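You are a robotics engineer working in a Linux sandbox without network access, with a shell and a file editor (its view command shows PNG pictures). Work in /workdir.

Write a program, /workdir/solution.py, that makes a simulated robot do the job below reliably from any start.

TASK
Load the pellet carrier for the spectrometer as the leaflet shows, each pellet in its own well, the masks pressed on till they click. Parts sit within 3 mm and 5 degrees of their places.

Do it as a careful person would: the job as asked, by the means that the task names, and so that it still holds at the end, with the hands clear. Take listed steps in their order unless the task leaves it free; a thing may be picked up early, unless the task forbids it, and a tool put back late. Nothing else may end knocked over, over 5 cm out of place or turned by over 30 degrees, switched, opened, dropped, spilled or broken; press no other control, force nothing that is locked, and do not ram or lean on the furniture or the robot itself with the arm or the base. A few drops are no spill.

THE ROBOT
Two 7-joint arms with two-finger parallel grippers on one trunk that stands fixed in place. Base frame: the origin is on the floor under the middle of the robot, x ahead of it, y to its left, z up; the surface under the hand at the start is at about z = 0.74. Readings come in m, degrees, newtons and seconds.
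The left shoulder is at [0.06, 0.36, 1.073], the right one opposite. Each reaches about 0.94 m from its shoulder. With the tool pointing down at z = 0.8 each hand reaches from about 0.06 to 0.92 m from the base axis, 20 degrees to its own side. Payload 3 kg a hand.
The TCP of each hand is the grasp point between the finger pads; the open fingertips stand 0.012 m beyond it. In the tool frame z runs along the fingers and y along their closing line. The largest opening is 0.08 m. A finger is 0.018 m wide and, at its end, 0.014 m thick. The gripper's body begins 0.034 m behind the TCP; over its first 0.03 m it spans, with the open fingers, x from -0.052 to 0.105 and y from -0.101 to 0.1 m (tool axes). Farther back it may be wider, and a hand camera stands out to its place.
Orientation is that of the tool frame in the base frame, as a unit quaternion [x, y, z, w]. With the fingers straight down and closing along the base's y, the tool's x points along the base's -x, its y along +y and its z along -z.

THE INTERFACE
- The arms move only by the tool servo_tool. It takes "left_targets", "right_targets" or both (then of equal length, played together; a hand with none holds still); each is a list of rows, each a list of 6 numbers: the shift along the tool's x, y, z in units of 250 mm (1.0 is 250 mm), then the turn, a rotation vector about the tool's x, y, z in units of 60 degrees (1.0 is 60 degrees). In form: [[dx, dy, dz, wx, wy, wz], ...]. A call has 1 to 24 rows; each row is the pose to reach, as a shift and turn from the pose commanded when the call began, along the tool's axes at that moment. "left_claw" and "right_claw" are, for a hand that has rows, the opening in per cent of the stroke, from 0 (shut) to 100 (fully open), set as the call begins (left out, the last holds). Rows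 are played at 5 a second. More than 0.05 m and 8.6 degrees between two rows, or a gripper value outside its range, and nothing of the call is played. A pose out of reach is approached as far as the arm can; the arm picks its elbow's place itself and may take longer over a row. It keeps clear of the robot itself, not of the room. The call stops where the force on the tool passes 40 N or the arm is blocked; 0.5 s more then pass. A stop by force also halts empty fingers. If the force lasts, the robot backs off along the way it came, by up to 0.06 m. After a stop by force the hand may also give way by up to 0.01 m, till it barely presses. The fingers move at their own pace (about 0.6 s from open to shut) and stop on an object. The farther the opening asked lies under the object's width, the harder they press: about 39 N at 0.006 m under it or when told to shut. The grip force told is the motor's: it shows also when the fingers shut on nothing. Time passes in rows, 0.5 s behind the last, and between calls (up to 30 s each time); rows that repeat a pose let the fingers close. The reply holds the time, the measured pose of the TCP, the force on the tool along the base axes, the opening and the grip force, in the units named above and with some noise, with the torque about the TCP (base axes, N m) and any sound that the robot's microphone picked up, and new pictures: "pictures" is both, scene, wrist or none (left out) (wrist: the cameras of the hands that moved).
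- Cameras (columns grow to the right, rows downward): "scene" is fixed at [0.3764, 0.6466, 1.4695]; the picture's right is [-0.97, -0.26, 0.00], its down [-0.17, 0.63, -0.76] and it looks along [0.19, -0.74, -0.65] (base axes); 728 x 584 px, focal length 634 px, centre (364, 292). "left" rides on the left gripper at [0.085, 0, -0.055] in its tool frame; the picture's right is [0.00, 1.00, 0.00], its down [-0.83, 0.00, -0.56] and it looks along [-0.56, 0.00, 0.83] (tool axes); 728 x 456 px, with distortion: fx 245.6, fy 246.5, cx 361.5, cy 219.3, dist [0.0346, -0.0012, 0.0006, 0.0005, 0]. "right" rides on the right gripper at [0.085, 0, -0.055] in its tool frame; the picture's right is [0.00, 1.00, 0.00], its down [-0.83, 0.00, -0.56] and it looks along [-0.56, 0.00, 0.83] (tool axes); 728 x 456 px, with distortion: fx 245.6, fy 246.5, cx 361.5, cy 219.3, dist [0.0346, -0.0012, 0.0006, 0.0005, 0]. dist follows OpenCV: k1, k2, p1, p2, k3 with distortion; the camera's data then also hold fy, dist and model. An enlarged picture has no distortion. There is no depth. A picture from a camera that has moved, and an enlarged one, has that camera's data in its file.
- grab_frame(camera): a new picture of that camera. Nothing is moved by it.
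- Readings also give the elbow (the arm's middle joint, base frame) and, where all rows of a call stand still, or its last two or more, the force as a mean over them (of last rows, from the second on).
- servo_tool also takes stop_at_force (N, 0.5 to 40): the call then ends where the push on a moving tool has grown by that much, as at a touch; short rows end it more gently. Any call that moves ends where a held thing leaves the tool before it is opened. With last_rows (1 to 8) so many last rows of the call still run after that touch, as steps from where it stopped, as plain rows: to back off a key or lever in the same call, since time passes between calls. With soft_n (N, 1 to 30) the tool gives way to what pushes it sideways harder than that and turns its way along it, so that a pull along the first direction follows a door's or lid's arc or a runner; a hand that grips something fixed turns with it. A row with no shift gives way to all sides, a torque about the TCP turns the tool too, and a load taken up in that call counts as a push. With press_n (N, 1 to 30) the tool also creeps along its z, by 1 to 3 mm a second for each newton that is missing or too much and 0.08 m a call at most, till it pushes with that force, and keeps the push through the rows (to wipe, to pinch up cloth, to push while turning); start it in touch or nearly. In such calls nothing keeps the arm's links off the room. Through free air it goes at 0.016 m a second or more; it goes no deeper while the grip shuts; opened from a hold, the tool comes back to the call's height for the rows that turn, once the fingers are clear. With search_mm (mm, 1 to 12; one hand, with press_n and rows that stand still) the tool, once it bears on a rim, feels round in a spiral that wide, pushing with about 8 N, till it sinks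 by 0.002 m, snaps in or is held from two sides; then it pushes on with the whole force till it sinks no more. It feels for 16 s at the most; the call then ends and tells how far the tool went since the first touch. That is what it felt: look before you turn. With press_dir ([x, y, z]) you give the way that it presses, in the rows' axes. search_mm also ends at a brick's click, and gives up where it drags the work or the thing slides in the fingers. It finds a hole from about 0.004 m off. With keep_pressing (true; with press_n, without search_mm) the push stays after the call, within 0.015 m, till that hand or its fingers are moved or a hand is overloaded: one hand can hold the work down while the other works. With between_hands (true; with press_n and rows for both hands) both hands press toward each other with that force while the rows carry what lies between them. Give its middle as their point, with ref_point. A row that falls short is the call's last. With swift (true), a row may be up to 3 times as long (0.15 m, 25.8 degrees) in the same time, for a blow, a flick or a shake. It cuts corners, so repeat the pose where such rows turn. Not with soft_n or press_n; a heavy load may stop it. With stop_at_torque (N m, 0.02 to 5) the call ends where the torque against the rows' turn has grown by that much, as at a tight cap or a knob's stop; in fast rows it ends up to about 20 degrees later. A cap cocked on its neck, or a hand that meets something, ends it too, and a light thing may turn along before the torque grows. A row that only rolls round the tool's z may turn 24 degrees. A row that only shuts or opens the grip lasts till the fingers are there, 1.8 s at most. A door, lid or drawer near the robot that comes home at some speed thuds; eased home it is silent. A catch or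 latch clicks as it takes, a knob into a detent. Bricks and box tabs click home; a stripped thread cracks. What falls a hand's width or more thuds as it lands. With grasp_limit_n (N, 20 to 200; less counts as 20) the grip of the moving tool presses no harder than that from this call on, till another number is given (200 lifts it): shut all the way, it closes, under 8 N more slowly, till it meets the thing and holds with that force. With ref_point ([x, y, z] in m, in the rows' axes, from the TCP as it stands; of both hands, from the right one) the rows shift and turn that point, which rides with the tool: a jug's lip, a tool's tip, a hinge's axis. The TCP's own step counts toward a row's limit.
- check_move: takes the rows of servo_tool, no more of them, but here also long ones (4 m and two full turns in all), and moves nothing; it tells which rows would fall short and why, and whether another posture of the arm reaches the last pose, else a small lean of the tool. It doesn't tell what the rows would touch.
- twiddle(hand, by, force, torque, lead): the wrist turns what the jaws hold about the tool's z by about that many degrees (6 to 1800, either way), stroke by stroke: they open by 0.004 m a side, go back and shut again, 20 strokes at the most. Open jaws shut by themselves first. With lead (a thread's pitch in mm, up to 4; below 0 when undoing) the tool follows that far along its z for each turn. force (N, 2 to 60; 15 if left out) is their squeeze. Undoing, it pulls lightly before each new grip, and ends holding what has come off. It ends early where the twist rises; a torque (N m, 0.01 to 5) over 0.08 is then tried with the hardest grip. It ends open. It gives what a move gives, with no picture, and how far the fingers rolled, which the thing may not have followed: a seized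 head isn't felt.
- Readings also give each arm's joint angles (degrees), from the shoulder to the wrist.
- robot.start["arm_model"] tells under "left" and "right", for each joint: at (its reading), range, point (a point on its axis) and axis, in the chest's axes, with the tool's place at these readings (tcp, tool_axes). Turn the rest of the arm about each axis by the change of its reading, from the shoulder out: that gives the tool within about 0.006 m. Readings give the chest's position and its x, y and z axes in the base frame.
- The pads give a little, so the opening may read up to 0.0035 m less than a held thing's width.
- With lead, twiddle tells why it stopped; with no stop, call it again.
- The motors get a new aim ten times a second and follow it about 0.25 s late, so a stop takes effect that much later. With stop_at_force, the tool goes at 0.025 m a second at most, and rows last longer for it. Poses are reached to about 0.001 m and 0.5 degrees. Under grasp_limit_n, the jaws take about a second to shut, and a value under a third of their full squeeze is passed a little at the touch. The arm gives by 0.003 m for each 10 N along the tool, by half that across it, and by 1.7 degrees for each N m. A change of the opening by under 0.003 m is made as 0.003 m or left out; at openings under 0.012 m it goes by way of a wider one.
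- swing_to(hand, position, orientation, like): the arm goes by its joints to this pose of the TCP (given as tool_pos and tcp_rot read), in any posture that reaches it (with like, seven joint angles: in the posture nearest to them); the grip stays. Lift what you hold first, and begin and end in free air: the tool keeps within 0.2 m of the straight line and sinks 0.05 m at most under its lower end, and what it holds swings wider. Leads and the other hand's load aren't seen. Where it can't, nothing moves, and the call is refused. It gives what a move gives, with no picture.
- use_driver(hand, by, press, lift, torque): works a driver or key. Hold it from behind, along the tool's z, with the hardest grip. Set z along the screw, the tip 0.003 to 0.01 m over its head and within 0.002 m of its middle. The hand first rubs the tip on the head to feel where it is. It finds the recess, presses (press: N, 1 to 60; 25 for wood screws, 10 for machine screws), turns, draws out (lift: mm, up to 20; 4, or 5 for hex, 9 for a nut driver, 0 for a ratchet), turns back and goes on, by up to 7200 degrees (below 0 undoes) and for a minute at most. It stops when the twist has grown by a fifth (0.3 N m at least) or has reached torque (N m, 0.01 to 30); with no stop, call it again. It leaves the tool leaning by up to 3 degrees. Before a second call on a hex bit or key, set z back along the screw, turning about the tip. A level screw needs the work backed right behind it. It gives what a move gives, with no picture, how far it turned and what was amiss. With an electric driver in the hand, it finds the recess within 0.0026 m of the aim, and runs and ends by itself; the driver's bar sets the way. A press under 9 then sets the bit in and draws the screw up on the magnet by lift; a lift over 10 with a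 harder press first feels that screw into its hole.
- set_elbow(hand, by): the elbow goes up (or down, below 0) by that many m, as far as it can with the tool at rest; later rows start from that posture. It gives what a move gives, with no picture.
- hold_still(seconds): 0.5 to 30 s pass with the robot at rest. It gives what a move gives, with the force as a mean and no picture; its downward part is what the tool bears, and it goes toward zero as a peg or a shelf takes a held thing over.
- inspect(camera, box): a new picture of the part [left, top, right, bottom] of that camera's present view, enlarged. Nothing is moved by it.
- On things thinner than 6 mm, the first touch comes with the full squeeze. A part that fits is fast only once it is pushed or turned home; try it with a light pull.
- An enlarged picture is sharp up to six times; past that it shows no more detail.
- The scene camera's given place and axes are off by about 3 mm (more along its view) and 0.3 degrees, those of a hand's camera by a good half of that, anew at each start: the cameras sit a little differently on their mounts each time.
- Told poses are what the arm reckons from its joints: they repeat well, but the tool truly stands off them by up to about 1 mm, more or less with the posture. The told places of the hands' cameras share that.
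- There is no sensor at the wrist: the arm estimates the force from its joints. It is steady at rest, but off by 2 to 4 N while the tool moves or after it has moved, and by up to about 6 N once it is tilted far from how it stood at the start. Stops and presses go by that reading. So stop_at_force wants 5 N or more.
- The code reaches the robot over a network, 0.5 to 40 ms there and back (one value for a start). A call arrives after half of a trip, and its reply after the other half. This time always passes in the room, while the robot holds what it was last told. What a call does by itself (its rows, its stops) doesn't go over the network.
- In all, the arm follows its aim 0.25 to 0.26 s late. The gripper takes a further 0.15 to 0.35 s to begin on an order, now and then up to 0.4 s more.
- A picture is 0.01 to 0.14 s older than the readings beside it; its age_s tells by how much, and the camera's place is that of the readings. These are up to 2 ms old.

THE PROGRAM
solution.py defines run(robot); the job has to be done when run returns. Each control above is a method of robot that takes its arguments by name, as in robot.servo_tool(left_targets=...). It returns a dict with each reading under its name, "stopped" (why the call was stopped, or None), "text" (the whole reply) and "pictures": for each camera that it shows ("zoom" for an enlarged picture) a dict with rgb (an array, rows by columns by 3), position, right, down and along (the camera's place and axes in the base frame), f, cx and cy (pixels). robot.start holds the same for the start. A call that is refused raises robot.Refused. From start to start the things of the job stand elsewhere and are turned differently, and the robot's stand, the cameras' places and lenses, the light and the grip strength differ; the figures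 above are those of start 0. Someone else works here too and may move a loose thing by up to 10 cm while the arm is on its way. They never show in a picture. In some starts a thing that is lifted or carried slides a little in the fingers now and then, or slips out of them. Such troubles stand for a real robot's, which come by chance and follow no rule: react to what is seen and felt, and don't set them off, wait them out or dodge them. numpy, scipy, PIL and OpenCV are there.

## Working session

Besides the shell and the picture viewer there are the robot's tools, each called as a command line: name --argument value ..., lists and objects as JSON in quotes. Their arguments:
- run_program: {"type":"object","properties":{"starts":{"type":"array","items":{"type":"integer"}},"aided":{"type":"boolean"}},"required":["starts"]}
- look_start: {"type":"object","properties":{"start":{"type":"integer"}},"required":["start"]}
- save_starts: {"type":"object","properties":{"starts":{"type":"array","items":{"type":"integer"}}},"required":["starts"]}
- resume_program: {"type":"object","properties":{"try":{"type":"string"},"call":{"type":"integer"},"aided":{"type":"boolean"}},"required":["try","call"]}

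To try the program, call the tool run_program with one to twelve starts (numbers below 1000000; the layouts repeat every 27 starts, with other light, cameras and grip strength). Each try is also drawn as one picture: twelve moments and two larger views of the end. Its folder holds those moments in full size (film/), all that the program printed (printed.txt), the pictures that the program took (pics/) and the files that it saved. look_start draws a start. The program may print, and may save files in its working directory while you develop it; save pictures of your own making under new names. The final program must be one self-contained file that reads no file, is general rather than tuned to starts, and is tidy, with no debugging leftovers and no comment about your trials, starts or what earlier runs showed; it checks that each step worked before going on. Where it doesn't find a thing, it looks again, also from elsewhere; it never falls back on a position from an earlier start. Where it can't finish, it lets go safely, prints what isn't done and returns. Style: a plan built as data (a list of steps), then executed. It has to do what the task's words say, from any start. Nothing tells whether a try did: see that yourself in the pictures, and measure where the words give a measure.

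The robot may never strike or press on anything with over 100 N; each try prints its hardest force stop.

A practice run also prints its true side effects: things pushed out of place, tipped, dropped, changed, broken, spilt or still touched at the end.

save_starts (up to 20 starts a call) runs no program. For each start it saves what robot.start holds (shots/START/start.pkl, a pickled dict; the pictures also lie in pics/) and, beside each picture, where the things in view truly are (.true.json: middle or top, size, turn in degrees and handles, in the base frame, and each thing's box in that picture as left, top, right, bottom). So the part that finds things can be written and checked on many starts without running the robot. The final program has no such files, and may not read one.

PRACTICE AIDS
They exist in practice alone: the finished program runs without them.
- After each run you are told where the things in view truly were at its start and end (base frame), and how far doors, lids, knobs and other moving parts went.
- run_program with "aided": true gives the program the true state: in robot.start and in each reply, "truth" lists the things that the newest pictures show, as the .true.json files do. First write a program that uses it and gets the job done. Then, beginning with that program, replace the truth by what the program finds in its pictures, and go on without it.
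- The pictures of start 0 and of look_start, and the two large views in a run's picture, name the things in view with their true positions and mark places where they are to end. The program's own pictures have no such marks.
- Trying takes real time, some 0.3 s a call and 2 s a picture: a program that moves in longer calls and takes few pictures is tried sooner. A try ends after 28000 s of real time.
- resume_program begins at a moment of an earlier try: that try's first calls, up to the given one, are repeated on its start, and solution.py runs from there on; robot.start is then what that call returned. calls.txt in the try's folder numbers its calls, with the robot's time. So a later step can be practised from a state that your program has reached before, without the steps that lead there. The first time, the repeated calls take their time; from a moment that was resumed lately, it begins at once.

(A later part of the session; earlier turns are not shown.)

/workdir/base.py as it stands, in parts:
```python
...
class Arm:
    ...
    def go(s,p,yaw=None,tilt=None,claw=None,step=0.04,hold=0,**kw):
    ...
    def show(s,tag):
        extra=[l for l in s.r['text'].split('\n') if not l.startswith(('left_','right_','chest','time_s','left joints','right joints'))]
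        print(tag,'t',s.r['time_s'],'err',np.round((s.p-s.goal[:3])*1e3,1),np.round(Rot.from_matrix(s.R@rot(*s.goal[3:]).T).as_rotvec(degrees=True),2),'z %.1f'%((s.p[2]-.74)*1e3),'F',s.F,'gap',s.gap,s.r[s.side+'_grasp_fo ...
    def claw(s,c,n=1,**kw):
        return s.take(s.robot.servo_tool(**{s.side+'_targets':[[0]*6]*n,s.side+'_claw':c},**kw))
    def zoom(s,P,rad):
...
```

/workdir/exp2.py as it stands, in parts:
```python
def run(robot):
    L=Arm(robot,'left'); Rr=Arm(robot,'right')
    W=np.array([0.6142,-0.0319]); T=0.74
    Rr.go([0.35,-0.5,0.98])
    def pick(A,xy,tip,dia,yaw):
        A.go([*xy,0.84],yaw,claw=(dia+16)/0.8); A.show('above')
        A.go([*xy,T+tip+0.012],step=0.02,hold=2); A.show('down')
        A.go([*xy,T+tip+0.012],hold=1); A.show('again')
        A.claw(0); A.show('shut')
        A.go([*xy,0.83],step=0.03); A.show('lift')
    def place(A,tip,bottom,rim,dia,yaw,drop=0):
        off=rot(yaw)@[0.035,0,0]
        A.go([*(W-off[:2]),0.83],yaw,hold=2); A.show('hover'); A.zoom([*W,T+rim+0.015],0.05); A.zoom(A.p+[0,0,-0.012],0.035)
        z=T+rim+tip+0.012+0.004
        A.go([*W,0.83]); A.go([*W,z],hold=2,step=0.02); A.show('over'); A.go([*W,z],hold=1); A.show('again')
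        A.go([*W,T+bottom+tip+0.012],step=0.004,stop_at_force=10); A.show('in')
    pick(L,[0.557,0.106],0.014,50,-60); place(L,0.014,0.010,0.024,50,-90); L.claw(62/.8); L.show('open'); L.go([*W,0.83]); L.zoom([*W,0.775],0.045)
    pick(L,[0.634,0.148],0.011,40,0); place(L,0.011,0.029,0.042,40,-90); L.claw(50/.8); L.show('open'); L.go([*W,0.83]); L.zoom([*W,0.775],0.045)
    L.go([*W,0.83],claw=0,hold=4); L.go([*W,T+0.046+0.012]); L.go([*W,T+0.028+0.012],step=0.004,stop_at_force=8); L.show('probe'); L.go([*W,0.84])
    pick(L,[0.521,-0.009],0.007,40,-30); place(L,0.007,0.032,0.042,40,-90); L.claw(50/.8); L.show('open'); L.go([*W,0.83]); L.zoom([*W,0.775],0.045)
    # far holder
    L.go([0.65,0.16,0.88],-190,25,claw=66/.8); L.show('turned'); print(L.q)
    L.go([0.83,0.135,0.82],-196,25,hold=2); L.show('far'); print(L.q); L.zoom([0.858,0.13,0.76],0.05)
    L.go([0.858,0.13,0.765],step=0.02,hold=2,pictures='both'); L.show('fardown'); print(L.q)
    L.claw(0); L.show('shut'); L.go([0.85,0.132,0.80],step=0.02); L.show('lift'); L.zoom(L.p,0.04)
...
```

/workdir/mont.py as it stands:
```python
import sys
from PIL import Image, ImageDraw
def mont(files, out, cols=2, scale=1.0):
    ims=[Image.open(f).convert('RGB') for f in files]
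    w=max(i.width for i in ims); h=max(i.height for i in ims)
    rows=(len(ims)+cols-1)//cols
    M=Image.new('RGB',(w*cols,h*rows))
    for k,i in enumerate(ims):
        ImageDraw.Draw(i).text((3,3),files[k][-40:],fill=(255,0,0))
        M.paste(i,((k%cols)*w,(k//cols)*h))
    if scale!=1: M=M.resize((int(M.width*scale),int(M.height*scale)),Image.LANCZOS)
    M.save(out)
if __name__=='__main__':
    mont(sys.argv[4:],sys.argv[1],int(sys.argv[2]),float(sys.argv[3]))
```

```bash
cd /workdir; python3 - <<'E'
s=open('exp2.py').read()
s=s[:s.index("    pick(L,[0.557")].replace("0.6142,-0.0319","0.6158,-0.0307").replace("A.show('above')","pass").replace("; A.show('down')","").replace("A.show('hover'); ","").replace("; A.show('over')","").replace("; A.show('again')","").replace("; A.show('lift')","")
s+='''    def tr(A):
        r=A.zoom([*W,0.775],0.045); print([(t['name'],t['centre'],t['tilt']) for t in r['truth'] if np.linalg.norm(np.array(t['centre'][:2])-W)<0.04])
    pick(L,[0.5568,0.1058],0.013,50,-60); place(L,0.013,0.006,0.021,50,-90); L.claw(62/.8); L.go([*W,0.83]); tr(L)
    pick(L,[0.7117,0.1087],0.010,40,-30); place(L,0.010,0.027,0.039,40,-90); L.claw(50/.8); L.go([*W,0.83]); tr(L)
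    L.go([*W,0.83],claw=0,hold=4); L.go([*W,T+0.044+0.012]); L.go([*W,T+0.026+0.012],step=0.004,stop_at_force=8); L.show('probe'); L.go([*W,0.84])
    pick(L,[0.5205,-0.0096],0.007,40,-30); place(L,0.007,0.029,0.039,40,-90); L.claw(50/.8); L.go([*W,0.83]); tr(L)
    L.go([0.35,0.5,0.98],0,0)
    A=Rr
    pick(A,[0.4233,-0.2855],0.004,52,0); place(A,0.004,0.026,0.045,52,90)
    for n in (6,10,15,20,25,30):
        A.go(A.p,hold=3,press_n=n); A.show('press%d'%n)
    A.claw(66/.8); A.show('open'); A.go([*W,0.83]); tr(A)
    A.go([0.4,-0.3,0.95],0); robot.inspect(camera='scene',box=[280,280,400,380])
'''
s=s.replace("A.r['stopped']","")
open('exp2.py','w').write(s)
b=open('base.py').read().replace("s.r['stopped'],extra)","[e[:170] for e in extra])")
open('base.py','w').write(b)
E
cat base.py exp2.py > solution.py
```

```text
(no output)
```

run_program --starts '[0]' --aided true

```text
start 0: the program ran to its end; ended at 89 s after 74 calls; force stops 0; side effects: none; picture: runs/006_start0/film.png
truly, at the start (base frame, m): pellet carrier middle [0.611, -0.157, 0.757], turned -91.0 degrees; steel holder middle [0.735, 0.021, 0.755], turned -115.0 degrees; spacer ring middle [0.682, 0.254, 0.749], turned 162.0 degrees; iron ore pellet middle [0.622, -0.519, 0.747], turned -150.0 degrees; steel holder middle [0.858, 0.13, 0.755], turned 172.0 degrees; spacer ring middle [0.634, 0.148, 0.749], turned 111.0 degrees; limestone pellet middle [0.749, -0.264, 0.747], turned 148.0 degrees; steel holder middle [0.494, 0.193, 0.755], turned 144.0 degrees; spacer ring middle [0.741, -0.091, 0.749], turned -47.0 degrees; bauxite pellet middle [0.72, -0.171, 0.747], turned 63.0 degrees; steel holder middle [0.557, 0.106, 0.755], turned -15.0 degrees; spacer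 ring middle [0.712, 0.109, 0.749], turned 0.0 degrees; manganese ore pellet middle [0.727, -0.351, 0.747], turned 152.0 degrees; steel holder middle [0.785, 0.201, 0.755], turned 96.0 degrees; spacer ring middle [0.485, -0.119, 0.749], turned 134.0 degrees; copper ore pellet middle [0.521, -0.009, 0.747], turned 145.0 degrees
truly, at the end (base frame, m): pellet carrier middle [0.611, -0.157, 0.757], turned -91.0 degrees; steel holder middle [0.735, 0.021, 0.755], turned -115.0 degrees; spacer ring middle [0.682, 0.254, 0.749], turned 162.0 degrees; iron ore pellet middle [0.622, -0.519, 0.747], turned -150.0 degrees; steel holder middle [0.858, 0.13, 0.755], turned 172.0 degrees; spacer ring middle [0.634, 0.148, 0.749], turned 111.0 degrees; limestone pellet middle [0.749, -0.264, 0.747], turned 148.0 degrees; steel holder middle [0.494, 0.193, 0.755], turned 144.0 degrees; spacer ring middle [0.741, -0.091, 0.749], turned -47.0 degrees; bauxite pellet middle [0.72, -0.171, 0.747], turned 63.0 degrees; steel holder middle [0.617, -0.031, 0.764], turned -46.0 degrees; spacer ring middle [0.617, -0.031, 0.762], turned -61.0 degrees; manganese ore pellet middle [0.727, -0.351, 0.747], turned 152.0 degrees; steel holder middle [0.785, 0.201, 0.755], turned 96.0 degrees; spacer ring middle [0.485, -0.119, 0.749], turned 134.0 degrees; copper ore pellet middle [0.618, -0.03, 0.778], turned 85.0 degrees
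shut t 7.7 err [-0.1 -0.2  0.1] [ 0.11  0.2  -0.  ] z 25.1 F [-1.4 -0.2  0.8] gap 0.0497 38.9 []
in t 15.4 err [ 0.1 -0.2  3.1] [-0.08  0.08 -0.16] z 34.1 F [-1.5  0.4  3.8] gap 0.0497 38.7 []
[('steel holder', [0.616, -0.031, 0.764], 0)]
shut t 24.2 err [0.1 0.3 0.4] [ 0.08 -0.14 -0.02] z 22.4 F [ 0.4 -1.8 -1.3] gap 0.039 39.0 []
in t 32.4 err [ 0.6 -0.7  2.6] [-0.08 -0.08 -0.32] z 51.6 F [-1.8 -0.1  5.6] gap 0.039 38.8 []
[('steel holder', [0.616, -0.031, 0.764], 0), ('spacer ring', [0.616, -0.031, 0.762], 0)]
probe t 38.7 err [ 0.7 -0.1  5.3] [0.16 0.   0.16] z 43.3 F [-1.4 -0.1  0.4] gap 0.0 30.3 ["stopped in row 5 (left hand): the force on the tool changed by as much as was asked; the commanded pose now lies on the row's line, as far along as the tool got"]
shut t 46.2 err [0.4 0.5 0.3] [0.03 0.11 0.09] z 19.3 F [ 0.2 -1.1  0. ] gap 0.0387 38.7 []
in t 54.2 err [ 1.2 -0.5  3.6] [-0.24 -0.08  0.16] z 51.6 F [-2.6  0.3  6.7] gap 0.0387 39.1 []
[('steel holder', [0.616, -0.031, 0.764], 0), ('spacer ring', [0.616, -0.031, 0.762], 0), ('copper ore pellet', [0.617, -0.031, 0.778], 0)]
shut t 66.7 err [0.4 0.2 0. ] [0.34 0.11 0.  ] z 16.0 F [ 1.4 -0.3  0.3] gap 0.0122 39.1 []
in t 75.3 err [ 1.1  0.  19.1] [-0.24  0.08  0.  ] z 61.1 F [-0.5 -0.9 -0.5] gap 0.0122 39.3 ["stopped in row 4 (right hand): the force on the tool changed by as much as was asked; the commanded pose now lies on the row's line, as far along as the tool got"]
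press6 t 76.7 err [-1.2  0.1  0.1] [-0.08 -0.24  0.  ] z 61.2 F [-1.3 -2.1  5.8] gap 0.0122 39.0 []
press10 t 78.0 err [ 0.4  0.3 -0.1] [0. 0. 0.] z 61.1 F [-2.2 -3.  10.2] gap 0.0122 38.5 []
press15 t 79.3 err [ 0.2  0.4 -0.2] [ 0.08 -0.08  0.  ] z 60.9 F [-2.2 -3.4 15.5] gap 0.0122 39.0 []
press20 t 80.6 err [ 0.4  0.2 -0.1] [ 0.24 -0.24  0.  ] z 60.8 F [-3.5 -2.7 19.3] gap 0.0122 39.4 []
press25 t 81.9 err [ 0.1  0.  -0.8] [ 0.32 -0.32  0.16] z 60.0 F [-3.8 -3.  24. ] gap 0.012 38.6 []
press30 t 83.2 err [0.6 0.2 0.2] [-0.08  0.08  0.16] z 60.2 F [-6.5 -4.6 31.3] gap 0.012 39.1 []
open t 85.7 err [1.3 0.2 0.4] [-0.08  0.24  0.16] z 60.4 F [ 0.   0.3 -0.7] gap 0.0663 0.1 []
[('steel holder', [0.617, -0.031, 0.764], 0), ('spacer ring', [0.617, -0.031, 0.762], 0), ('copper ore pellet', [0.618, -0.03, 0.778], 0)]
```

```bash
cd /workdir; R=$(ls -d runs/* | tail -1); echo $R; cat $R/printed.txt | cut -c1-300 | head -14;  python3 mont.py pics/m1.png 5 0.5 $R/pics/*zoom.png
```

```text
runs/006_start0
shut t 7.7 err [-0.1 -0.2  0.1] [ 0.11  0.2  -0.  ] z 25.1 F [-1.4 -0.2  0.8] gap 0.0497 38.9 []
in t 15.4 err [ 0.1 -0.2  3.1] [-0.08  0.08 -0.16] z 34.1 F [-1.5  0.4  3.8] gap 0.0497 38.7 []
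[('steel holder', [0.616, -0.031, 0.764], 0)]
shut t 24.2 err [0.1 0.3 0.4] [ 0.08 -0.14 -0.02] z 22.4 F [ 0.4 -1.8 -1.3] gap 0.039 39.0 []
in t 32.4 err [ 0.6 -0.7  2.6] [-0.08 -0.08 -0.32] z 51.6 F [-1.8 -0.1  5.6] gap 0.039 38.8 []
[('steel holder', [0.616, -0.031, 0.764], 0), ('spacer ring', [0.616, -0.031, 0.762], 0)]
probe t 38.7 err [ 0.7 -0.1  5.3] [0.16 0.   0.16] z 43.3 F [-1.4 -0.1  0.4] gap 0.0 30.3 ["stopped in row 5 (left hand): the force on the tool changed by as much as was asked; the commanded pose now lies on the row's line, as far along as the tool got"]
shut t 46.2 err [0.4 0.5 0.3] [0.03 0.11 0.09] z 19.3 F [ 0.2 -1.1  0. ] gap 0.0387 38.7 []
in t 54.2 err [ 1.2 -0.5  3.6] [-0.24 -0.08  0.16] z 51.6 F [-2.6  0.3  6.7] gap 0.0387 39.1 []
[('steel holder', [0.616, -0.031, 0.764], 0), ('spacer ring', [0.616, -0.031, 0.762], 0), ('copper ore pellet', [0.617, -0.031, 0.778], 0)]
shut t 66.7 err [0.4 0.2 0. ] [0.34 0.11 0.  ] z 16.0 F [ 1.4 -0.3  0.3] gap 0.0122 39.1 []
in t 75.3 err [ 1.1  0.  19.1] [-0.24  0.08  0.  ] z 61.1 F [-0.5 -0.9 -0.5] gap 0.0122 39.3 ["stopped in row 4 (right hand): the force on the tool changed by as much as was asked; the commanded pose now lies on the row's line, as far along as the tool got"]
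press6 t 76.7 err [-1.2  0.1  0.1] [-0.08 -0.24  0.  ] z 61.2 F [-1.3 -2.1  5.8] gap 0.0122 39.0 []
press10 t 78.0 err [ 0.4  0.3 -0.1] [0. 0. 0.] z 61.1 F [-2.2 -3.  10.2] gap 0.0122 38.5 []
```

View /workdir/pics/m1.png

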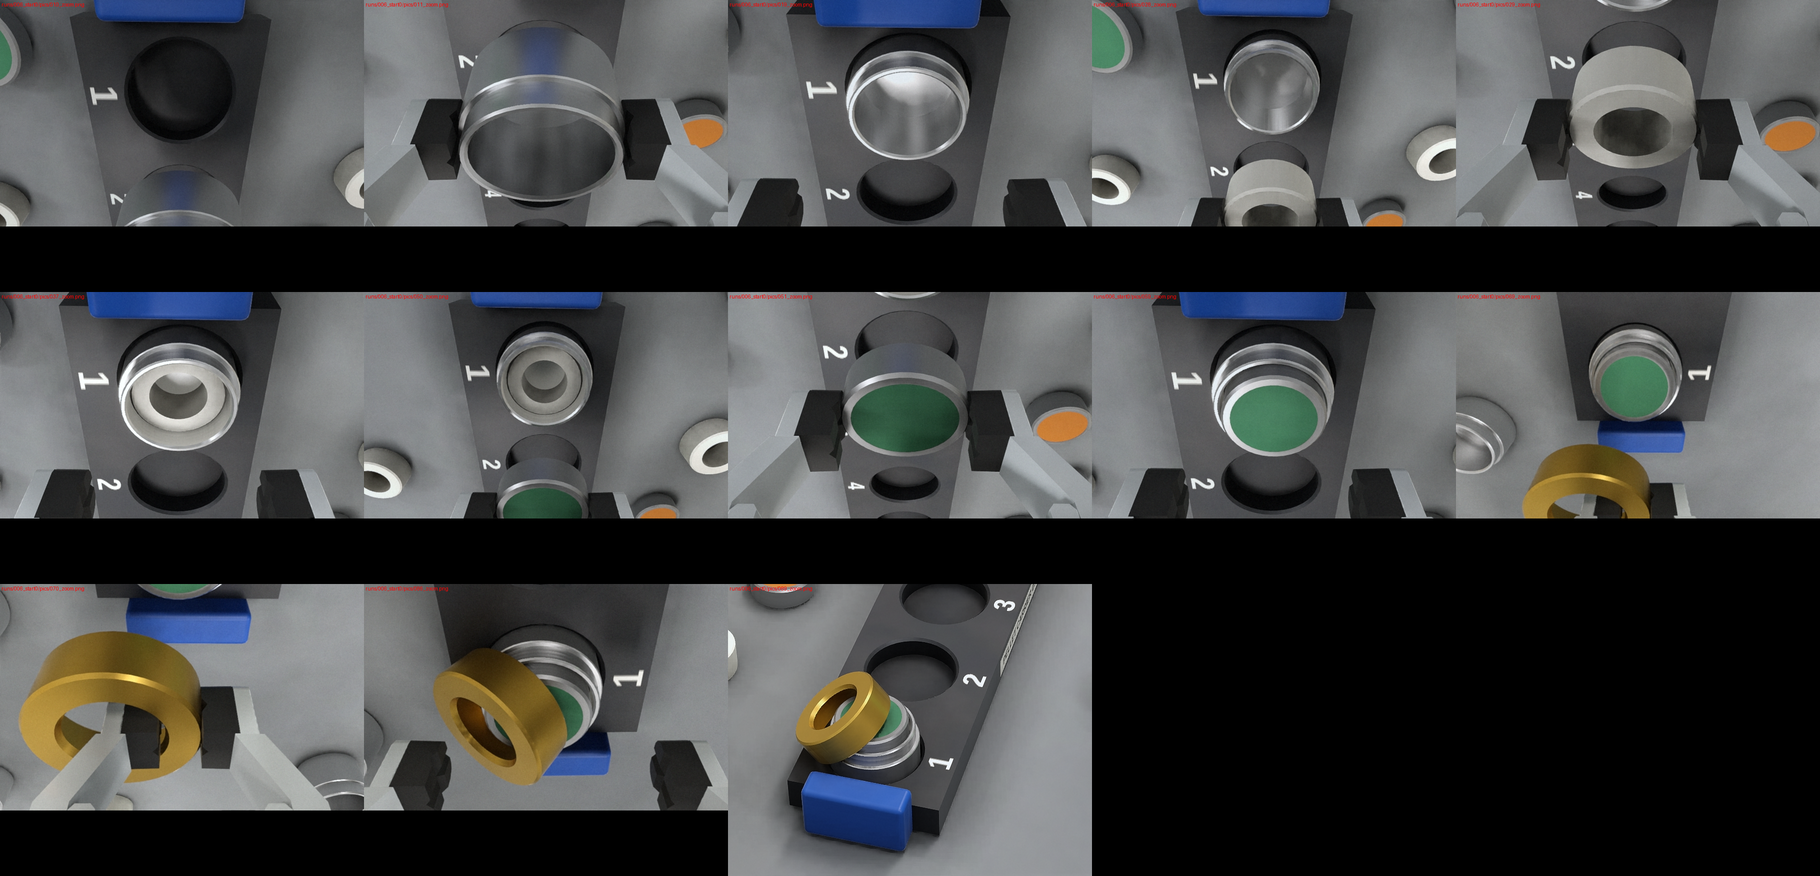

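```bash
cd /workdir; cat > exp4.py <<'E'
def run(robot):
    L=Arm(robot,'left'); Rr=Arm(robot,'right')
    Rr.go([0.35,-0.5,1.03])
    for A,pts in ((L,[(0.45,0.05),(0.68,0.05),(0.68,0.33),(0.45,0.33)]),(Rr,[(0.45,-0.45),(0.68,-0.45),(0.68,-0.2),(0.45,-0.2)])):
        for p in pts:
            A.go([*p,1.03],0,hold=1,step=0.045)
            robot.inspect(camera=A.side,box=[136,0,591,285])
        if A is L: L.go([0.35,0.5,1.03],step=0.045)
E
cat base.py exp4.py > solution.py
```

```text
(no output)
```

run_program --starts '[0,1,2,3,4,5,6,7,8,9,10,11]'

```text
start 0: the program ran to its end; ended at 19 s after 18 calls; force stops 0; side effects: none; picture: runs/007_start0/film.png
truly, at the start (base frame, m): pellet carrier middle [0.611, -0.157, 0.757], turned -91.0 degrees; steel holder middle [0.735, 0.021, 0.755], turned -115.0 degrees; spacer ring middle [0.682, 0.254, 0.749], turned 162.0 degrees; iron ore pellet middle [0.622, -0.519, 0.747], turned -150.0 degrees; steel holder middle [0.858, 0.13, 0.755], turned 172.0 degrees; spacer ring middle [0.634, 0.148, 0.749], turned 111.0 degrees; limestone pellet middle [0.749, -0.264, 0.747], turned 148.0 degrees; steel holder middle [0.494, 0.193, 0.755], turned 144.0 degrees; spacer ring middle [0.741, -0.091, 0.749], turned -47.0 degrees; bauxite pellet middle [0.72, -0.171, 0.747], turned 63.0 degrees; steel holder middle [0.557, 0.106, 0.755], turned -15.0 degrees; spacer ring middle [0.712, 0.109, 0.749], turned 0.0 degrees; manganese ore pellet middle [0.727, -0.351, 0.747], turned 152.0 degrees; steel holder middle [0.785, 0.201, 0.755], turned 96.0 degrees; spacer ring middle [0.485, -0.119, 0.749], turned 134.0 degrees; copper ore pellet middle [0.521, -0.009, 0.747], turned 145.0 degrees
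truly, at the end (base frame, m): pellet carrier middle [0.611, -0.157, 0.757], turned -91.0 degrees; steel holder middle [0.735, 0.021, 0.755], turned -115.0 degrees; spacer ring middle [0.682, 0.254, 0.749], turned 162.0 degrees; iron ore pellet middle [0.622, -0.519, 0.747], turned -150.0 degrees; steel holder middle [0.858, 0.13, 0.755], turned 172.0 degrees; spacer ring middle [0.634, 0.148, 0.749], turned 111.0 degrees; limestone pellet middle [0.749, -0.264, 0.747], turned 148.0 degrees; steel holder middle [0.494, 0.193, 0.755], turned 144.0 degrees; spacer ring middle [0.741, -0.091, 0.749], turned -47.0 degrees; bauxite pellet middle [0.72, -0.171, 0.747], turned 63.0 degrees; steel holder middle [0.557, 0.106, 0.755], turned -15.0 degrees; spacer ring middle [0.712, 0.109, 0.749], turned 0.0 degrees; manganese ore pellet middle [0.727, -0.351, 0.747], turned 152.0 degrees; steel holder middle [0.785, 0.201, 0.755], turned 96.0 degrees; spacer ring middle [0.485, -0.119, 0.749], turned 134.0 degrees; copper ore pellet middle [0.521, -0.009, 0.747], turned 145.0 degrees

start 1: the program ran to its end; ended at 19 s after 18 calls; force stops 0; side effects: none; picture: runs/007_start1/film.png
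truly, at the start (base frame, m): pellet carrier middle [0.592, -0.104, 0.757], turned -89.0 degrees; steel holder middle [0.603, 0.14, 0.755], turned -180.0 degrees; spacer ring middle [0.761, 0.105, 0.749], turned 1.0 degrees; iron ore pellet middle [0.491, -0.311, 0.747], turned 26.0 degrees; steel holder middle [0.518, 0.191, 0.755], turned -109.0 degrees; spacer ring middle [0.513, 0.27, 0.749], turned 9.0 degrees; limestone pellet middle [0.78, -0.102, 0.747], turned 160.0 degrees; steel holder middle [0.694, 0.19, 0.755], turned 9.0 degrees; spacer ring middle [0.778, 0.181, 0.749], turned -159.0 degrees; bauxite pellet middle [0.779, -0.346, 0.747], turned -105.0 degrees; steel holder middle [0.685, 0.287, 0.755], turned -34.0 degrees; spacer ring middle [0.445, -0.115, 0.749], turned 38.0 degrees; manganese ore pellet middle [0.782, -0.013, 0.747], turned -131.0 degrees; steel holder middle [0.401, 0.071, 0.755], turned 85.0 degrees; spacer ring middle [0.683, -0.005, 0.749], turned -124.0 degrees; copper ore pellet middle [0.42, -0.035, 0.747], turned -46.0 degrees
truly, at the end (base frame, m): pellet carrier middle [0.592, -0.104, 0.757], turned -89.0 degrees; steel holder middle [0.603, 0.14, 0.755], turned -180.0 degrees; spacer ring middle [0.761, 0.105, 0.749], turned 1.0 degrees; iron ore pellet middle [0.491, -0.311, 0.747], turned 26.0 degrees; steel holder middle [0.518, 0.191, 0.755], turned -109.0 degrees; spacer ring middle [0.513, 0.27, 0.749], turned 9.0 degrees; limestone pellet middle [0.78, -0.102, 0.747], turned 160.0 degrees; steel holder middle [0.694, 0.19, 0.755], turned 9.0 degrees; spacer ring middle [0.778, 0.181, 0.749], turned -159.0 degrees; bauxite pellet middle [0.779, -0.346, 0.747], turned -105.0 degrees; steel holder middle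 [0.685, 0.287, 0.755], turned -34.0 degrees; spacer ring middle [0.445, -0.115, 0.749], turned 38.0 degrees; manganese ore pellet middle [0.782, -0.013, 0.747], turned -131.0 degrees; steel holder middle [0.401, 0.071, 0.755], turned 85.0 degrees; spacer ring middle [0.683, -0.005, 0.749], turned -124.0 degrees; copper ore pellet middle [0.42, -0.035, 0.747], turned -46.0 degrees

start 2: the program ran to its end; ended at 18 s after 18 calls; force stops 0; side effects: none; picture: runs/007_start2/film.png
truly, at the start (base frame, m): pellet carrier middle [0.6, -0.112, 0.757], turned -93.0 degrees; steel holder middle [0.869, 0.158, 0.755], turned -114.0 degrees; spacer ring middle [0.9, 0.244, 0.749], turned -5.0 degrees; iron ore pellet middle [0.751, -0.158, 0.747], turned 161.0 degrees; steel holder middle [0.344, 0.004, 0.755], turned 98.0 degrees; spacer ring middle [0.739, 0.147, 0.749], turned 84.0 degrees; limestone pellet middle [0.69, -0.047, 0.747], turned -93.0 degrees; steel holder middle [0.564, 0.232, 0.755], turned -36.0 degrees; spacer ring middle [0.689, 0.043, 0.749], turned 83.0 degrees; bauxite pellet middle [0.769, -0.049, 0.747], turned 161.0 degrees; steel holder middle [0.606, 0.129, 0.755], turned 43.0 degrees; spacer ring middle [0.695, -0.228, 0.749], turned 0.0 degrees; manganese ore pellet middle [0.785, 0.037, 0.747], turned 74.0 degrees; steel holder middle [0.45, 0.011, 0.755], turned -38.0 degrees; spacer ring middle [0.747, 0.265, 0.749], turned 41.0 degrees; copper ore pellet middle [0.404, -0.085, 0.747], turned -3.0 degrees
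truly, at the end (base frame, m): pellet carrier middle [0.6, -0.112, 0.757], turned -93.0 degrees; steel holder middle [0.869, 0.158, 0.755], turned -114.0 degrees; spacer ring middle [0.9, 0.244, 0.749], turned -5.0 degrees; iron ore pellet middle [0.751, -0.158, 0.747], turned 161.0 degrees; steel holder middle [0.344, 0.004, 0.755], turned 98.0 degrees; spacer ring middle [0.739, 0.147, 0.749], turned 84.0 degrees; limestone pellet middle [0.69, -0.047, 0.747], turned -93.0 degrees; steel holder middle [0.564, 0.232, 0.755], turned -36.0 degrees; spacer ring middle [0.689, 0.043, 0.749], turned 83.0 degrees; bauxite pellet middle [0.769, -0.049, 0.747], turned 161.0 degrees; steel holder middle [0.606, 0.129, 0.755], turned 43.0 degrees; spacer ring middle [0.695, -0.228, 0.749], turned 0.0 degrees; manganese ore pellet middle [0.785, 0.037, 0.747], turned 74.0 degrees; steel holder middle [0.45, 0.011, 0.755], turned -38.0 degrees; spacer ring middle [0.747, 0.265, 0.749], turned 41.0 degrees; copper ore pellet middle [0.404, -0.085, 0.747], turned -3.0 degrees

start 3: the program ran to its end; ended at 21 s after 18 calls; force stops 0; side effects: none; picture: runs/007_start3/film.png
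truly, at the start (base frame, m): pellet carrier middle [0.591, -0.022, 0.757], turned -90.0 degrees; steel holder middle [0.691, 0.356, 0.755], turned 126.0 degrees; spacer ring middle [0.399, 0.222, 0.749], turned 83.0 degrees; iron ore pellet middle [0.737, -0.108, 0.747], turned -112.0 degrees; steel holder middle [0.662, 0.244, 0.755], turned 3.0 degrees; spacer ring middle [0.43, 0.023, 0.749], turned 79.0 degrees; limestone pellet middle [0.689, -0.203, 0.747], turned -113.0 degrees; steel holder middle [0.687, 0.143, 0.755], turned -123.0 degrees; spacer ring middle [0.771, 0.102, 0.749], turned -71.0 degrees; bauxite pellet middle [0.701, 0.024, 0.747], turned -123.0 degrees; steel holder middle [0.766, 0.254, 0.755], turned -116.0 degrees; spacer ring middle [0.407, 0.153, 0.749], turned -24.0 degrees; manganese ore pellet middle [0.503, -0.046, 0.747], turned -25.0 degrees; steel holder middle [0.881, 0.291, 0.755], turned -13.0 degrees; spacer ring middle [0.48, 0.201, 0.749], turned 174.0 degrees; copper ore pellet middle [0.549, 0.245, 0.747], turned 2.0 degrees
truly, at the end (base frame, m): pellet carrier middle [0.591, -0.022, 0.757], turned -90.0 degrees; steel holder middle [0.691, 0.356, 0.755], turned 126.0 degrees; spacer ring middle [0.399, 0.222, 0.749], turned 83.0 degrees; iron ore pellet middle [0.737, -0.108, 0.747], turned -112.0 degrees; steel holder middle [0.662, 0.244, 0.755], turned 3.0 degrees; spacer ring middle [0.43, 0.023, 0.749], turned 79.0 degrees; limestone pellet middle [0.689, -0.203, 0.747], turned -113.0 degrees; steel holder middle [0.687, 0.143, 0.755], turned -123.0 degrees; spacer ring middle [0.771, 0.102, 0.749], turned -71.0 degrees; bauxite pellet middle [0.701, 0.024, 0.747], turned -123.0 degrees; steel holder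 middle [0.766, 0.254, 0.755], turned -116.0 degrees; spacer ring middle [0.407, 0.153, 0.749], turned -24.0 degrees; manganese ore pellet middle [0.503, -0.046, 0.747], turned -25.0 degrees; steel holder middle [0.881, 0.291, 0.755], turned -13.0 degrees; spacer ring middle [0.48, 0.201, 0.749], turned 174.0 degrees; copper ore pellet middle [0.549, 0.245, 0.747], turned 2.0 degrees

start 4: the program ran to its end; ended at 20 s after 18 calls; force stops 0; side effects: none; picture: runs/007_start4/film.png
truly, at the start (base frame, m): pellet carrier middle [0.643, 0.004, 0.757], turned -90.0 degrees; steel holder middle [0.529, 0.255, 0.755], turned -41.0 degrees; spacer ring middle [0.853, 0.354, 0.749], turned -135.0 degrees; iron ore pellet middle [0.813, -0.201, 0.747], turned 148.0 degrees; steel holder middle [0.641, 0.291, 0.755], turned 89.0 degrees; spacer ring middle [0.732, 0.142, 0.749], turned -123.0 degrees; limestone pellet middle [0.825, -0.379, 0.747], turned -83.0 degrees; steel holder middle [0.918, 0.267, 0.755], turned 126.0 degrees; spacer ring middle [0.671, 0.224, 0.749], turned -9.0 degrees; bauxite pellet middle [0.836, 0.149, 0.747], turned 37.0 degrees; steel holder middle [0.52, 0.103, 0.755], turned -11.0 degrees; spacer ring middle [0.539, -0.013, 0.749], turned 156.0 degrees; manganese ore pellet middle [0.731, -0.174, 0.747], turned -64.0 degrees; steel holder middle [0.74, 0.321, 0.755], turned -58.0 degrees; spacer ring middle [0.755, 0.029, 0.749], turned -24.0 degrees; copper ore pellet middle [0.696, -0.259, 0.747], turned 42.0 degrees
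truly, at the end (base frame, m): pellet carrier middle [0.643, 0.004, 0.757], turned -90.0 degrees; steel holder middle [0.529, 0.255, 0.755], turned -41.0 degrees; spacer ring middle [0.853, 0.354, 0.749], turned -135.0 degrees; iron ore pellet middle [0.813, -0.201, 0.747], turned 148.0 degrees; steel holder middle [0.641, 0.291, 0.755], turned 89.0 degrees; spacer ring middle [0.732, 0.142, 0.749], turned -123.0 degrees; limestone pellet middle [0.825, -0.379, 0.747], turned -83.0 degrees; steel holder middle [0.918, 0.267, 0.755], turned 126.0 degrees; spacer ring middle [0.671, 0.224, 0.749], turned -9.0 degrees; bauxite pellet middle [0.836, 0.149, 0.747], turned 37.0 degrees; steel holder middle [0.52, 0.103, 0.755], turned -11.0 degrees; spacer ring middle [0.539, -0.013, 0.749], turned 156.0 degrees; manganese ore pellet middle [0.731, -0.174, 0.747], turned -64.0 degrees; steel holder middle [0.74, 0.321, 0.755], turned -58.0 degrees; spacer ring middle [0.755, 0.029, 0.749], turned -24.0 degrees; copper ore pellet middle [0.696, -0.259, 0.747], turned 42.0 degrees

start 5: the program ran to its end; ended at 19 s after 18 calls; force stops 0; side effects: none; picture: runs/007_start5/film.png
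truly, at the start (base frame, m): pellet carrier middle [0.58, -0.002, 0.757], turned -91.0 degrees; steel holder middle [0.442, 0.073, 0.755], turned -151.0 degrees; spacer ring middle [0.552, 0.295, 0.749], turned 150.0 degrees; iron ore pellet middle [0.784, -0.039, 0.747], turned 105.0 degrees; steel holder middle [0.477, 0.334, 0.755], turned -4.0 degrees; spacer ring middle [0.685, -0.032, 0.749], turned 48.0 degrees; limestone pellet middle [0.696, -0.21, 0.747], turned -80.0 degrees; steel holder middle [0.465, 0.201, 0.755], turned 106.0 degrees; spacer ring middle [0.816, 0.278, 0.749], turned 107.0 degrees; bauxite pellet middle [0.458, -0.101, 0.747], turned 126.0 degrees; steel holder middle [0.909, 0.249, 0.755], turned -46.0 degrees; spacer ring middle [0.735, 0.261, 0.749], turned 68.0 degrees; manganese ore pellet middle [0.785, -0.2, 0.747], turned -81.0 degrees; steel holder middle [0.762, 0.102, 0.755], turned -81.0 degrees; spacer ring middle [0.677, 0.114, 0.749], turned -63.0 degrees; copper ore pellet middle [0.695, -0.108, 0.747], turned -78.0 degrees
truly, at the end (base frame, m): pellet carrier middle [0.58, -0.002, 0.757], turned -91.0 degrees; steel holder middle [0.442, 0.073, 0.755], turned -151.0 degrees; spacer ring middle [0.552, 0.295, 0.749], turned 150.0 degrees; iron ore pellet middle [0.784, -0.039, 0.747], turned 105.0 degrees; steel holder middle [0.477, 0.334, 0.755], turned -4.0 degrees; spacer ring middle [0.685, -0.032, 0.749], turned 48.0 degrees; limestone pellet middle [0.696, -0.21, 0.747], turned -80.0 degrees; steel holder middle [0.465, 0.201, 0.755], turned 106.0 degrees; spacer ring middle [0.816, 0.278, 0.749], turned 107.0 degrees; bauxite pellet middle [0.458, -0.101, 0.747], turned 126.0 degrees; steel holder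 middle [0.909, 0.249, 0.755], turned -46.0 degrees; spacer ring middle [0.735, 0.261, 0.749], turned 68.0 degrees; manganese ore pellet middle [0.785, -0.2, 0.747], turned -81.0 degrees; steel holder middle [0.762, 0.102, 0.755], turned -81.0 degrees; spacer ring middle [0.677, 0.114, 0.749], turned -63.0 degrees; copper ore pellet middle [0.695, -0.108, 0.747], turned -78.0 degrees

start 6: the program ran to its end; ended at 20 s after 18 calls; force stops 0; side effects: none; picture: runs/007_start6/film.png
truly, at the start (base frame, m): pellet carrier middle [0.643, -0.046, 0.757], turned -90.0 degrees; steel holder middle [0.468, 0.151, 0.755], turned -18.0 degrees; spacer ring middle [0.81, 0.106, 0.749], turned -12.0 degrees; iron ore pellet middle [0.846, -0.113, 0.747], turned -101.0 degrees; steel holder middle [0.52, 0.298, 0.755], turned 38.0 degrees; spacer ring middle [0.868, 0.203, 0.749], turned 143.0 degrees; limestone pellet middle [0.482, -0.34, 0.747], turned 140.0 degrees; steel holder middle [0.618, 0.197, 0.755], turned -117.0 degrees; spacer ring middle [0.76, 0.31, 0.749], turned -100.0 degrees; bauxite pellet middle [0.764, 0.02, 0.747], turned 14.0 degrees; steel holder middle [0.603, 0.29, 0.755], turned 13.0 degrees; spacer ring middle [0.84, 0.035, 0.749], turned -23.0 degrees; manganese ore pellet middle [0.944, -0.333, 0.747], turned 166.0 degrees; steel holder middle [0.74, -0.149, 0.755], turned -10.0 degrees; spacer ring middle [0.515, 0.034, 0.749], turned 51.0 degrees; copper ore pellet middle [0.553, -0.089, 0.747], turned 170.0 degrees
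truly, at the end (base frame, m): pellet carrier middle [0.643, -0.046, 0.757], turned -90.0 degrees; steel holder middle [0.468, 0.151, 0.755], turned -18.0 degrees; spacer ring middle [0.81, 0.106, 0.749], turned -12.0 degrees; iron ore pellet middle [0.846, -0.113, 0.747], turned -101.0 degrees; steel holder middle [0.52, 0.298, 0.755], turned 38.0 degrees; spacer ring middle [0.868, 0.203, 0.749], turned 143.0 degrees; limestone pellet middle [0.482, -0.34, 0.747], turned 140.0 degrees; steel holder middle [0.618, 0.197, 0.755], turned -117.0 degrees; spacer ring middle [0.76, 0.31, 0.749], turned -100.0 degrees; bauxite pellet middle [0.764, 0.02, 0.747], turned 14.0 degrees; steel holder middle [0.603, 0.29, 0.755], turned 13.0 degrees; spacer ring middle [0.84, 0.035, 0.749], turned -23.0 degrees; manganese ore pellet middle [0.944, -0.333, 0.747], turned 166.0 degrees; steel holder middle [0.74, -0.149, 0.755], turned -10.0 degrees; spacer ring middle [0.515, 0.034, 0.749], turned 51.0 degrees; copper ore pellet middle [0.553, -0.089, 0.747], turned 170.0 degrees

start 7: the program ran to its end; ended at 20 s after 18 calls; force stops 0; side effects: none; picture: runs/007_start7/film.png
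truly, at the start (base frame, m): pellet carrier middle [0.643, -0.046, 0.757], turned -90.0 degrees; steel holder middle [0.463, 0.228, 0.755], turned -130.0 degrees; spacer ring middle [0.812, 0.094, 0.749], turned 47.0 degrees; iron ore pellet middle [0.797, -0.069, 0.747], turned -31.0 degrees; steel holder middle [0.524, 0.327, 0.755], turned -167.0 degrees; spacer ring middle [0.414, 0.093, 0.749], turned -6.0 degrees; limestone pellet middle [0.522, -0.084, 0.747], turned -98.0 degrees; steel holder middle [0.906, 0.186, 0.755], turned 26.0 degrees; spacer ring middle [0.744, 0.324, 0.749], turned 103.0 degrees; bauxite pellet middle [0.51, 0.015, 0.747], turned 89.0 degrees; steel holder middle [0.859, 0.282, 0.755], turned -123.0 degrees; spacer ring middle [0.777, -0.143, 0.749], turned -119.0 degrees; manganese ore pellet middle [0.756, -0.222, 0.747], turned -123.0 degrees; steel holder middle [0.604, 0.198, 0.755], turned 43.0 degrees; spacer ring middle [0.775, 0.01, 0.749], turned -87.0 degrees; copper ore pellet middle [0.731, 0.122, 0.747], turned 68.0 degrees
truly, at the end (base frame, m): pellet carrier middle [0.643, -0.046, 0.757], turned -90.0 degrees; steel holder middle [0.463, 0.228, 0.755], turned -130.0 degrees; spacer ring middle [0.812, 0.094, 0.749], turned 47.0 degrees; iron ore pellet middle [0.797, -0.069, 0.747], turned -31.0 degrees; steel holder middle [0.524, 0.327, 0.755], turned -167.0 degrees; spacer ring middle [0.414, 0.093, 0.749], turned -6.0 degrees; limestone pellet middle [0.522, -0.084, 0.747], turned -98.0 degrees; steel holder middle [0.906, 0.186, 0.755], turned 26.0 degrees; spacer ring middle [0.744, 0.324, 0.749], turned 103.0 degrees; bauxite pellet middle [0.51, 0.015, 0.747], turned 89.0 degrees; steel holder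 middle [0.859, 0.282, 0.755], turned -123.0 degrees; spacer ring middle [0.777, -0.143, 0.749], turned -119.0 degrees; manganese ore pellet middle [0.756, -0.222, 0.747], turned -123.0 degrees; steel holder middle [0.604, 0.198, 0.755], turned 43.0 degrees; spacer ring middle [0.775, 0.01, 0.749], turned -87.0 degrees; copper ore pellet middle [0.731, 0.122, 0.747], turned 68.0 degrees

start 8: the program ran to its end; ended at 20 s after 18 calls; force stops 0; side effects: none; picture: runs/007_start8/film.png
truly, at the start (base frame, m): pellet carrier middle [0.593, 0.104, 0.757], turned -90.0 degrees; steel holder middle [0.462, 0.085, 0.755], turned 52.0 degrees; spacer ring middle [0.382, 0.284, 0.749], turned -23.0 degrees; iron ore pellet middle [0.68, 0.05, 0.747], turned -77.0 degrees; steel holder middle [0.701, 0.133, 0.755], turned 5.0 degrees; spacer ring middle [0.48, 0.192, 0.749], turned -38.0 degrees; limestone pellet middle [0.451, -0.011, 0.747], turned -171.0 degrees; steel holder middle [0.75, 0.474, 0.755], turned -1.0 degrees; spacer ring middle [0.528, 0.373, 0.749], turned 96.0 degrees; bauxite pellet middle [0.782, 0.068, 0.747], turned -92.0 degrees; steel holder middle [0.761, 0.278, 0.755], turned 112.0 degrees; spacer ring middle [0.65, 0.334, 0.749], turned 18.0 degrees; manganese ore pellet middle [0.821, -0.27, 0.747], turned -115.0 degrees; steel holder middle [0.412, 0.429, 0.755], turned -66.0 degrees; spacer ring middle [0.842, 0.398, 0.749], turned 119.0 degrees; copper ore pellet middle [0.73, 0.202, 0.747], turned 78.0 degrees
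truly, at the end (base frame, m): pellet carrier middle [0.593, 0.104, 0.757], turned -90.0 degrees; steel holder middle [0.462, 0.085, 0.755], turned 52.0 degrees; spacer ring middle [0.382, 0.284, 0.749], turned -23.0 degrees; iron ore pellet middle [0.68, 0.05, 0.747], turned -77.0 degrees; steel holder middle [0.701, 0.133, 0.755], turned 5.0 degrees; spacer ring middle [0.48, 0.192, 0.749], turned -38.0 degrees; limestone pellet middle [0.451, -0.011, 0.747], turned -171.0 degrees; steel holder middle [0.75, 0.474, 0.755], turned -1.0 degrees; spacer ring middle [0.528, 0.373, 0.749], turned 96.0 degrees; bauxite pellet middle [0.782, 0.068, 0.747], turned -92.0 degrees; steel holder middle [0.761, 0.278, 0.755], turned 112.0 degrees; spacer ring middle [0.65, 0.334, 0.749], turned 18.0 degrees; manganese ore pellet middle [0.821, -0.27, 0.747], turned -115.0 degrees; steel holder middle [0.412, 0.429, 0.755], turned -66.0 degrees; spacer ring middle [0.842, 0.398, 0.749], turned 119.0 degrees; copper ore pellet middle [0.73, 0.202, 0.747], turned 78.0 degrees

start 9: the program ran to its end; ended at 20 s after 18 calls; force stops 0; side effects: none; picture: runs/007_start9/film.png
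truly, at the start (base frame, m): pellet carrier middle [0.593, -0.096, 0.757], turned -90.0 degrees; steel holder middle [0.496, 0.149, 0.755], turned 99.0 degrees; spacer ring middle [0.866, 0.161, 0.749], turned 127.0 degrees; iron ore pellet middle [0.747, -0.393, 0.747], turned -133.0 degrees; steel holder middle [0.583, 0.159, 0.755], turned -131.0 degrees; spacer ring middle [0.549, 0.239, 0.749], turned 152.0 degrees; limestone pellet middle [0.44, -0.163, 0.747], turned -114.0 degrees; steel holder middle [0.389, -0.001, 0.755], turned 0.0 degrees; spacer ring middle [0.747, 0.089, 0.749], turned -170.0 degrees; bauxite pellet middle [0.716, 0.163, 0.747], turned 146.0 degrees; steel holder middle [0.697, 0.267, 0.755], turned 161.0 degrees; spacer ring middle [0.892, 0.242, 0.749], turned -33.0 degrees; manganese ore pellet middle [0.714, -0.113, 0.747], turned -108.0 degrees; steel holder middle [0.489, -0.085, 0.755], turned -129.0 degrees; spacer ring middle [0.705, -0.193, 0.749], turned -103.0 degrees; copper ore pellet middle [0.774, -0.004, 0.747], turned 66.0 degrees
truly, at the end (base frame, m): pellet carrier middle [0.593, -0.096, 0.757], turned -90.0 degrees; steel holder middle [0.496, 0.149, 0.755], turned 99.0 degrees; spacer ring middle [0.866, 0.161, 0.749], turned 127.0 degrees; iron ore pellet middle [0.747, -0.393, 0.747], turned -133.0 degrees; steel holder middle [0.583, 0.159, 0.755], turned -131.0 degrees; spacer ring middle [0.549, 0.239, 0.749], turned 152.0 degrees; limestone pellet middle [0.44, -0.163, 0.747], turned -114.0 degrees; steel holder middle [0.389, -0.001, 0.755], turned 0.0 degrees; spacer ring middle [0.747, 0.089, 0.749], turned -170.0 degrees; bauxite pellet middle [0.716, 0.163, 0.747], turned 146.0 degrees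; steel holder middle [0.697, 0.267, 0.755], turned 161.0 degrees; spacer ring middle [0.892, 0.242, 0.749], turned -33.0 degrees; manganese ore pellet middle [0.714, -0.113, 0.747], turned -108.0 degrees; steel holder middle [0.489, -0.085, 0.755], turned -129.0 degrees; spacer ring middle [0.705, -0.193, 0.749], turned -103.0 degrees; copper ore pellet middle [0.774, -0.004, 0.747], turned 66.0 degrees

start 10: the program ran to its end; ended at 19 s after 18 calls; force stops 0; side effects: none; picture: runs/007_start10/film.png
truly, at the start (base frame, m): pellet carrier middle [0.593, 0.004, 0.757], turned -90.0 degrees; steel holder middle [0.389, 0.197, 0.755], turned -175.0 degrees; spacer ring middle [0.589, 0.29, 0.749], turned 38.0 degrees; iron ore pellet middle [0.426, -0.023, 0.747], turned 170.0 degrees; steel holder middle [0.525, 0.369, 0.755], turned 75.0 degrees; spacer ring middle [0.891, 0.276, 0.749], turned 148.0 degrees; limestone pellet middle [0.768, -0.194, 0.747], turned 67.0 degrees; steel holder middle [0.713, 0.304, 0.755], turned 159.0 degrees; spacer ring middle [0.469, 0.092, 0.749], turned 71.0 degrees; bauxite pellet middle [0.704, 0.225, 0.747], turned -179.0 degrees; steel holder middle [0.391, 0.063, 0.755], turned 107.0 degrees; spacer ring middle [0.703, -0.164, 0.749], turned -169.0 degrees; manganese ore pellet middle [0.447, -0.172, 0.747], turned 106.0 degrees; steel holder middle [0.724, 0.124, 0.755], turned -141.0 degrees; spacer ring middle [0.722, 0.012, 0.749], turned -109.0 degrees; copper ore pellet middle [0.698, -0.266, 0.747], turned -135.0 degrees
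truly, at the end (base frame, m): pellet carrier middle [0.593, 0.004, 0.757], turned -90.0 degrees; steel holder middle [0.389, 0.197, 0.755], turned -175.0 degrees; spacer ring middle [0.589, 0.29, 0.749], turned 38.0 degrees; iron ore pellet middle [0.426, -0.023, 0.747], turned 170.0 degrees; steel holder middle [0.525, 0.369, 0.755], turned 75.0 degrees; spacer ring middle [0.891, 0.276, 0.749], turned 148.0 degrees; limestone pellet middle [0.768, -0.194, 0.747], turned 67.0 degrees; steel holder middle [0.713, 0.304, 0.755], turned 159.0 degrees; spacer ring middle [0.469, 0.092, 0.749], turned 71.0 degrees; bauxite pellet middle [0.704, 0.225, 0.747], turned -179.0 degrees; steel holder middle [0.391, 0.063, 0.755], turned 107.0 degrees; spacer ring middle [0.703, -0.164, 0.749], turned -169.0 degrees; manganese ore pellet middle [0.447, -0.172, 0.747], turned 106.0 degrees; steel holder middle [0.724, 0.124, 0.755], turned -141.0 degrees; spacer ring middle [0.722, 0.012, 0.749], turned -109.0 degrees; copper ore pellet middle [0.698, -0.266, 0.747], turned -135.0 degrees

start 11: the program ran to its end; ended at 20 s after 18 calls; force stops 0; side effects: none; picture: runs/007_start11/film.png
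truly, at the start (base frame, m): pellet carrier middle [0.643, 0.054, 0.757], turned -90.0 degrees; steel holder middle [0.519, 0.23, 0.755], turned -150.0 degrees; spacer ring middle [0.436, 0.292, 0.749], turned -168.0 degrees; iron ore pellet middle [0.838, -0.229, 0.747], turned 35.0 degrees; steel holder middle [0.62, 0.391, 0.755], turned 171.0 degrees; spacer ring middle [0.841, 0.292, 0.749], turned -94.0 degrees; limestone pellet middle [0.814, 0.049, 0.747], turned 132.0 degrees; steel holder middle [0.741, 0.244, 0.755], turned 5.0 degrees; spacer ring middle [0.93, 0.299, 0.749], turned -113.0 degrees; bauxite pellet middle [0.525, 0.106, 0.747], turned 51.0 degrees; steel holder middle [0.707, 0.373, 0.755], turned 127.0 degrees; spacer ring middle [0.938, 0.398, 0.749], turned 52.0 degrees; manganese ore pellet middle [0.74, -0.003, 0.747], turned -91.0 degrees; steel holder middle [0.73, 0.092, 0.755], turned -85.0 degrees; spacer ring middle [0.815, 0.196, 0.749], turned 81.0 degrees; copper ore pellet middle [0.808, -0.108, 0.747], turned 72.0 degrees
truly, at the end (base frame, m): pellet carrier middle [0.643, 0.054, 0.757], turned -90.0 degrees; steel holder middle [0.519, 0.23, 0.755], turned -150.0 degrees; spacer ring middle [0.436, 0.292, 0.749], turned -168.0 degrees; iron ore pellet middle [0.838, -0.229, 0.747], turned 35.0 degrees; steel holder middle [0.62, 0.391, 0.755], turned 171.0 degrees; spacer ring middle [0.841, 0.292, 0.749], turned -94.0 degrees; limestone pellet middle [0.814, 0.049, 0.747], turned 132.0 degrees; steel holder middle [0.741, 0.244, 0.755], turned 5.0 degrees; spacer ring middle [0.93, 0.299, 0.749], turned -113.0 degrees; bauxite pellet middle [0.525, 0.106, 0.747], turned 51.0 degrees; steel holder middle [0.707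, 0.373, 0.755], turned 127.0 degrees; spacer ring middle [0.938, 0.398, 0.749], turned 52.0 degrees; manganese ore pellet middle [0.74, -0.003, 0.747], turned -91.0 degrees; steel holder middle [0.73, 0.092, 0.755], turned -85.0 degrees; spacer ring middle [0.815, 0.196, 0.749], turned 81.0 degrees; copper ore pellet middle [0.808, -0.108, 0.747], turned 72.0 degrees
```

```bash
cd /workdir; ls runs; python3 mont.py pics/m1.png 4 0.65 runs/*_start6/pics/*zoom.png runs/*_start10/pics/*zoom.png
```

```text
001_start0
003_start0
004_start0
005_start0
006_start0
007_start0
007_start1
007_start10
007_start11
007_start2
007_start3
007_start4
007_start5
007_start6
007_start7
007_start8
007_start9
```

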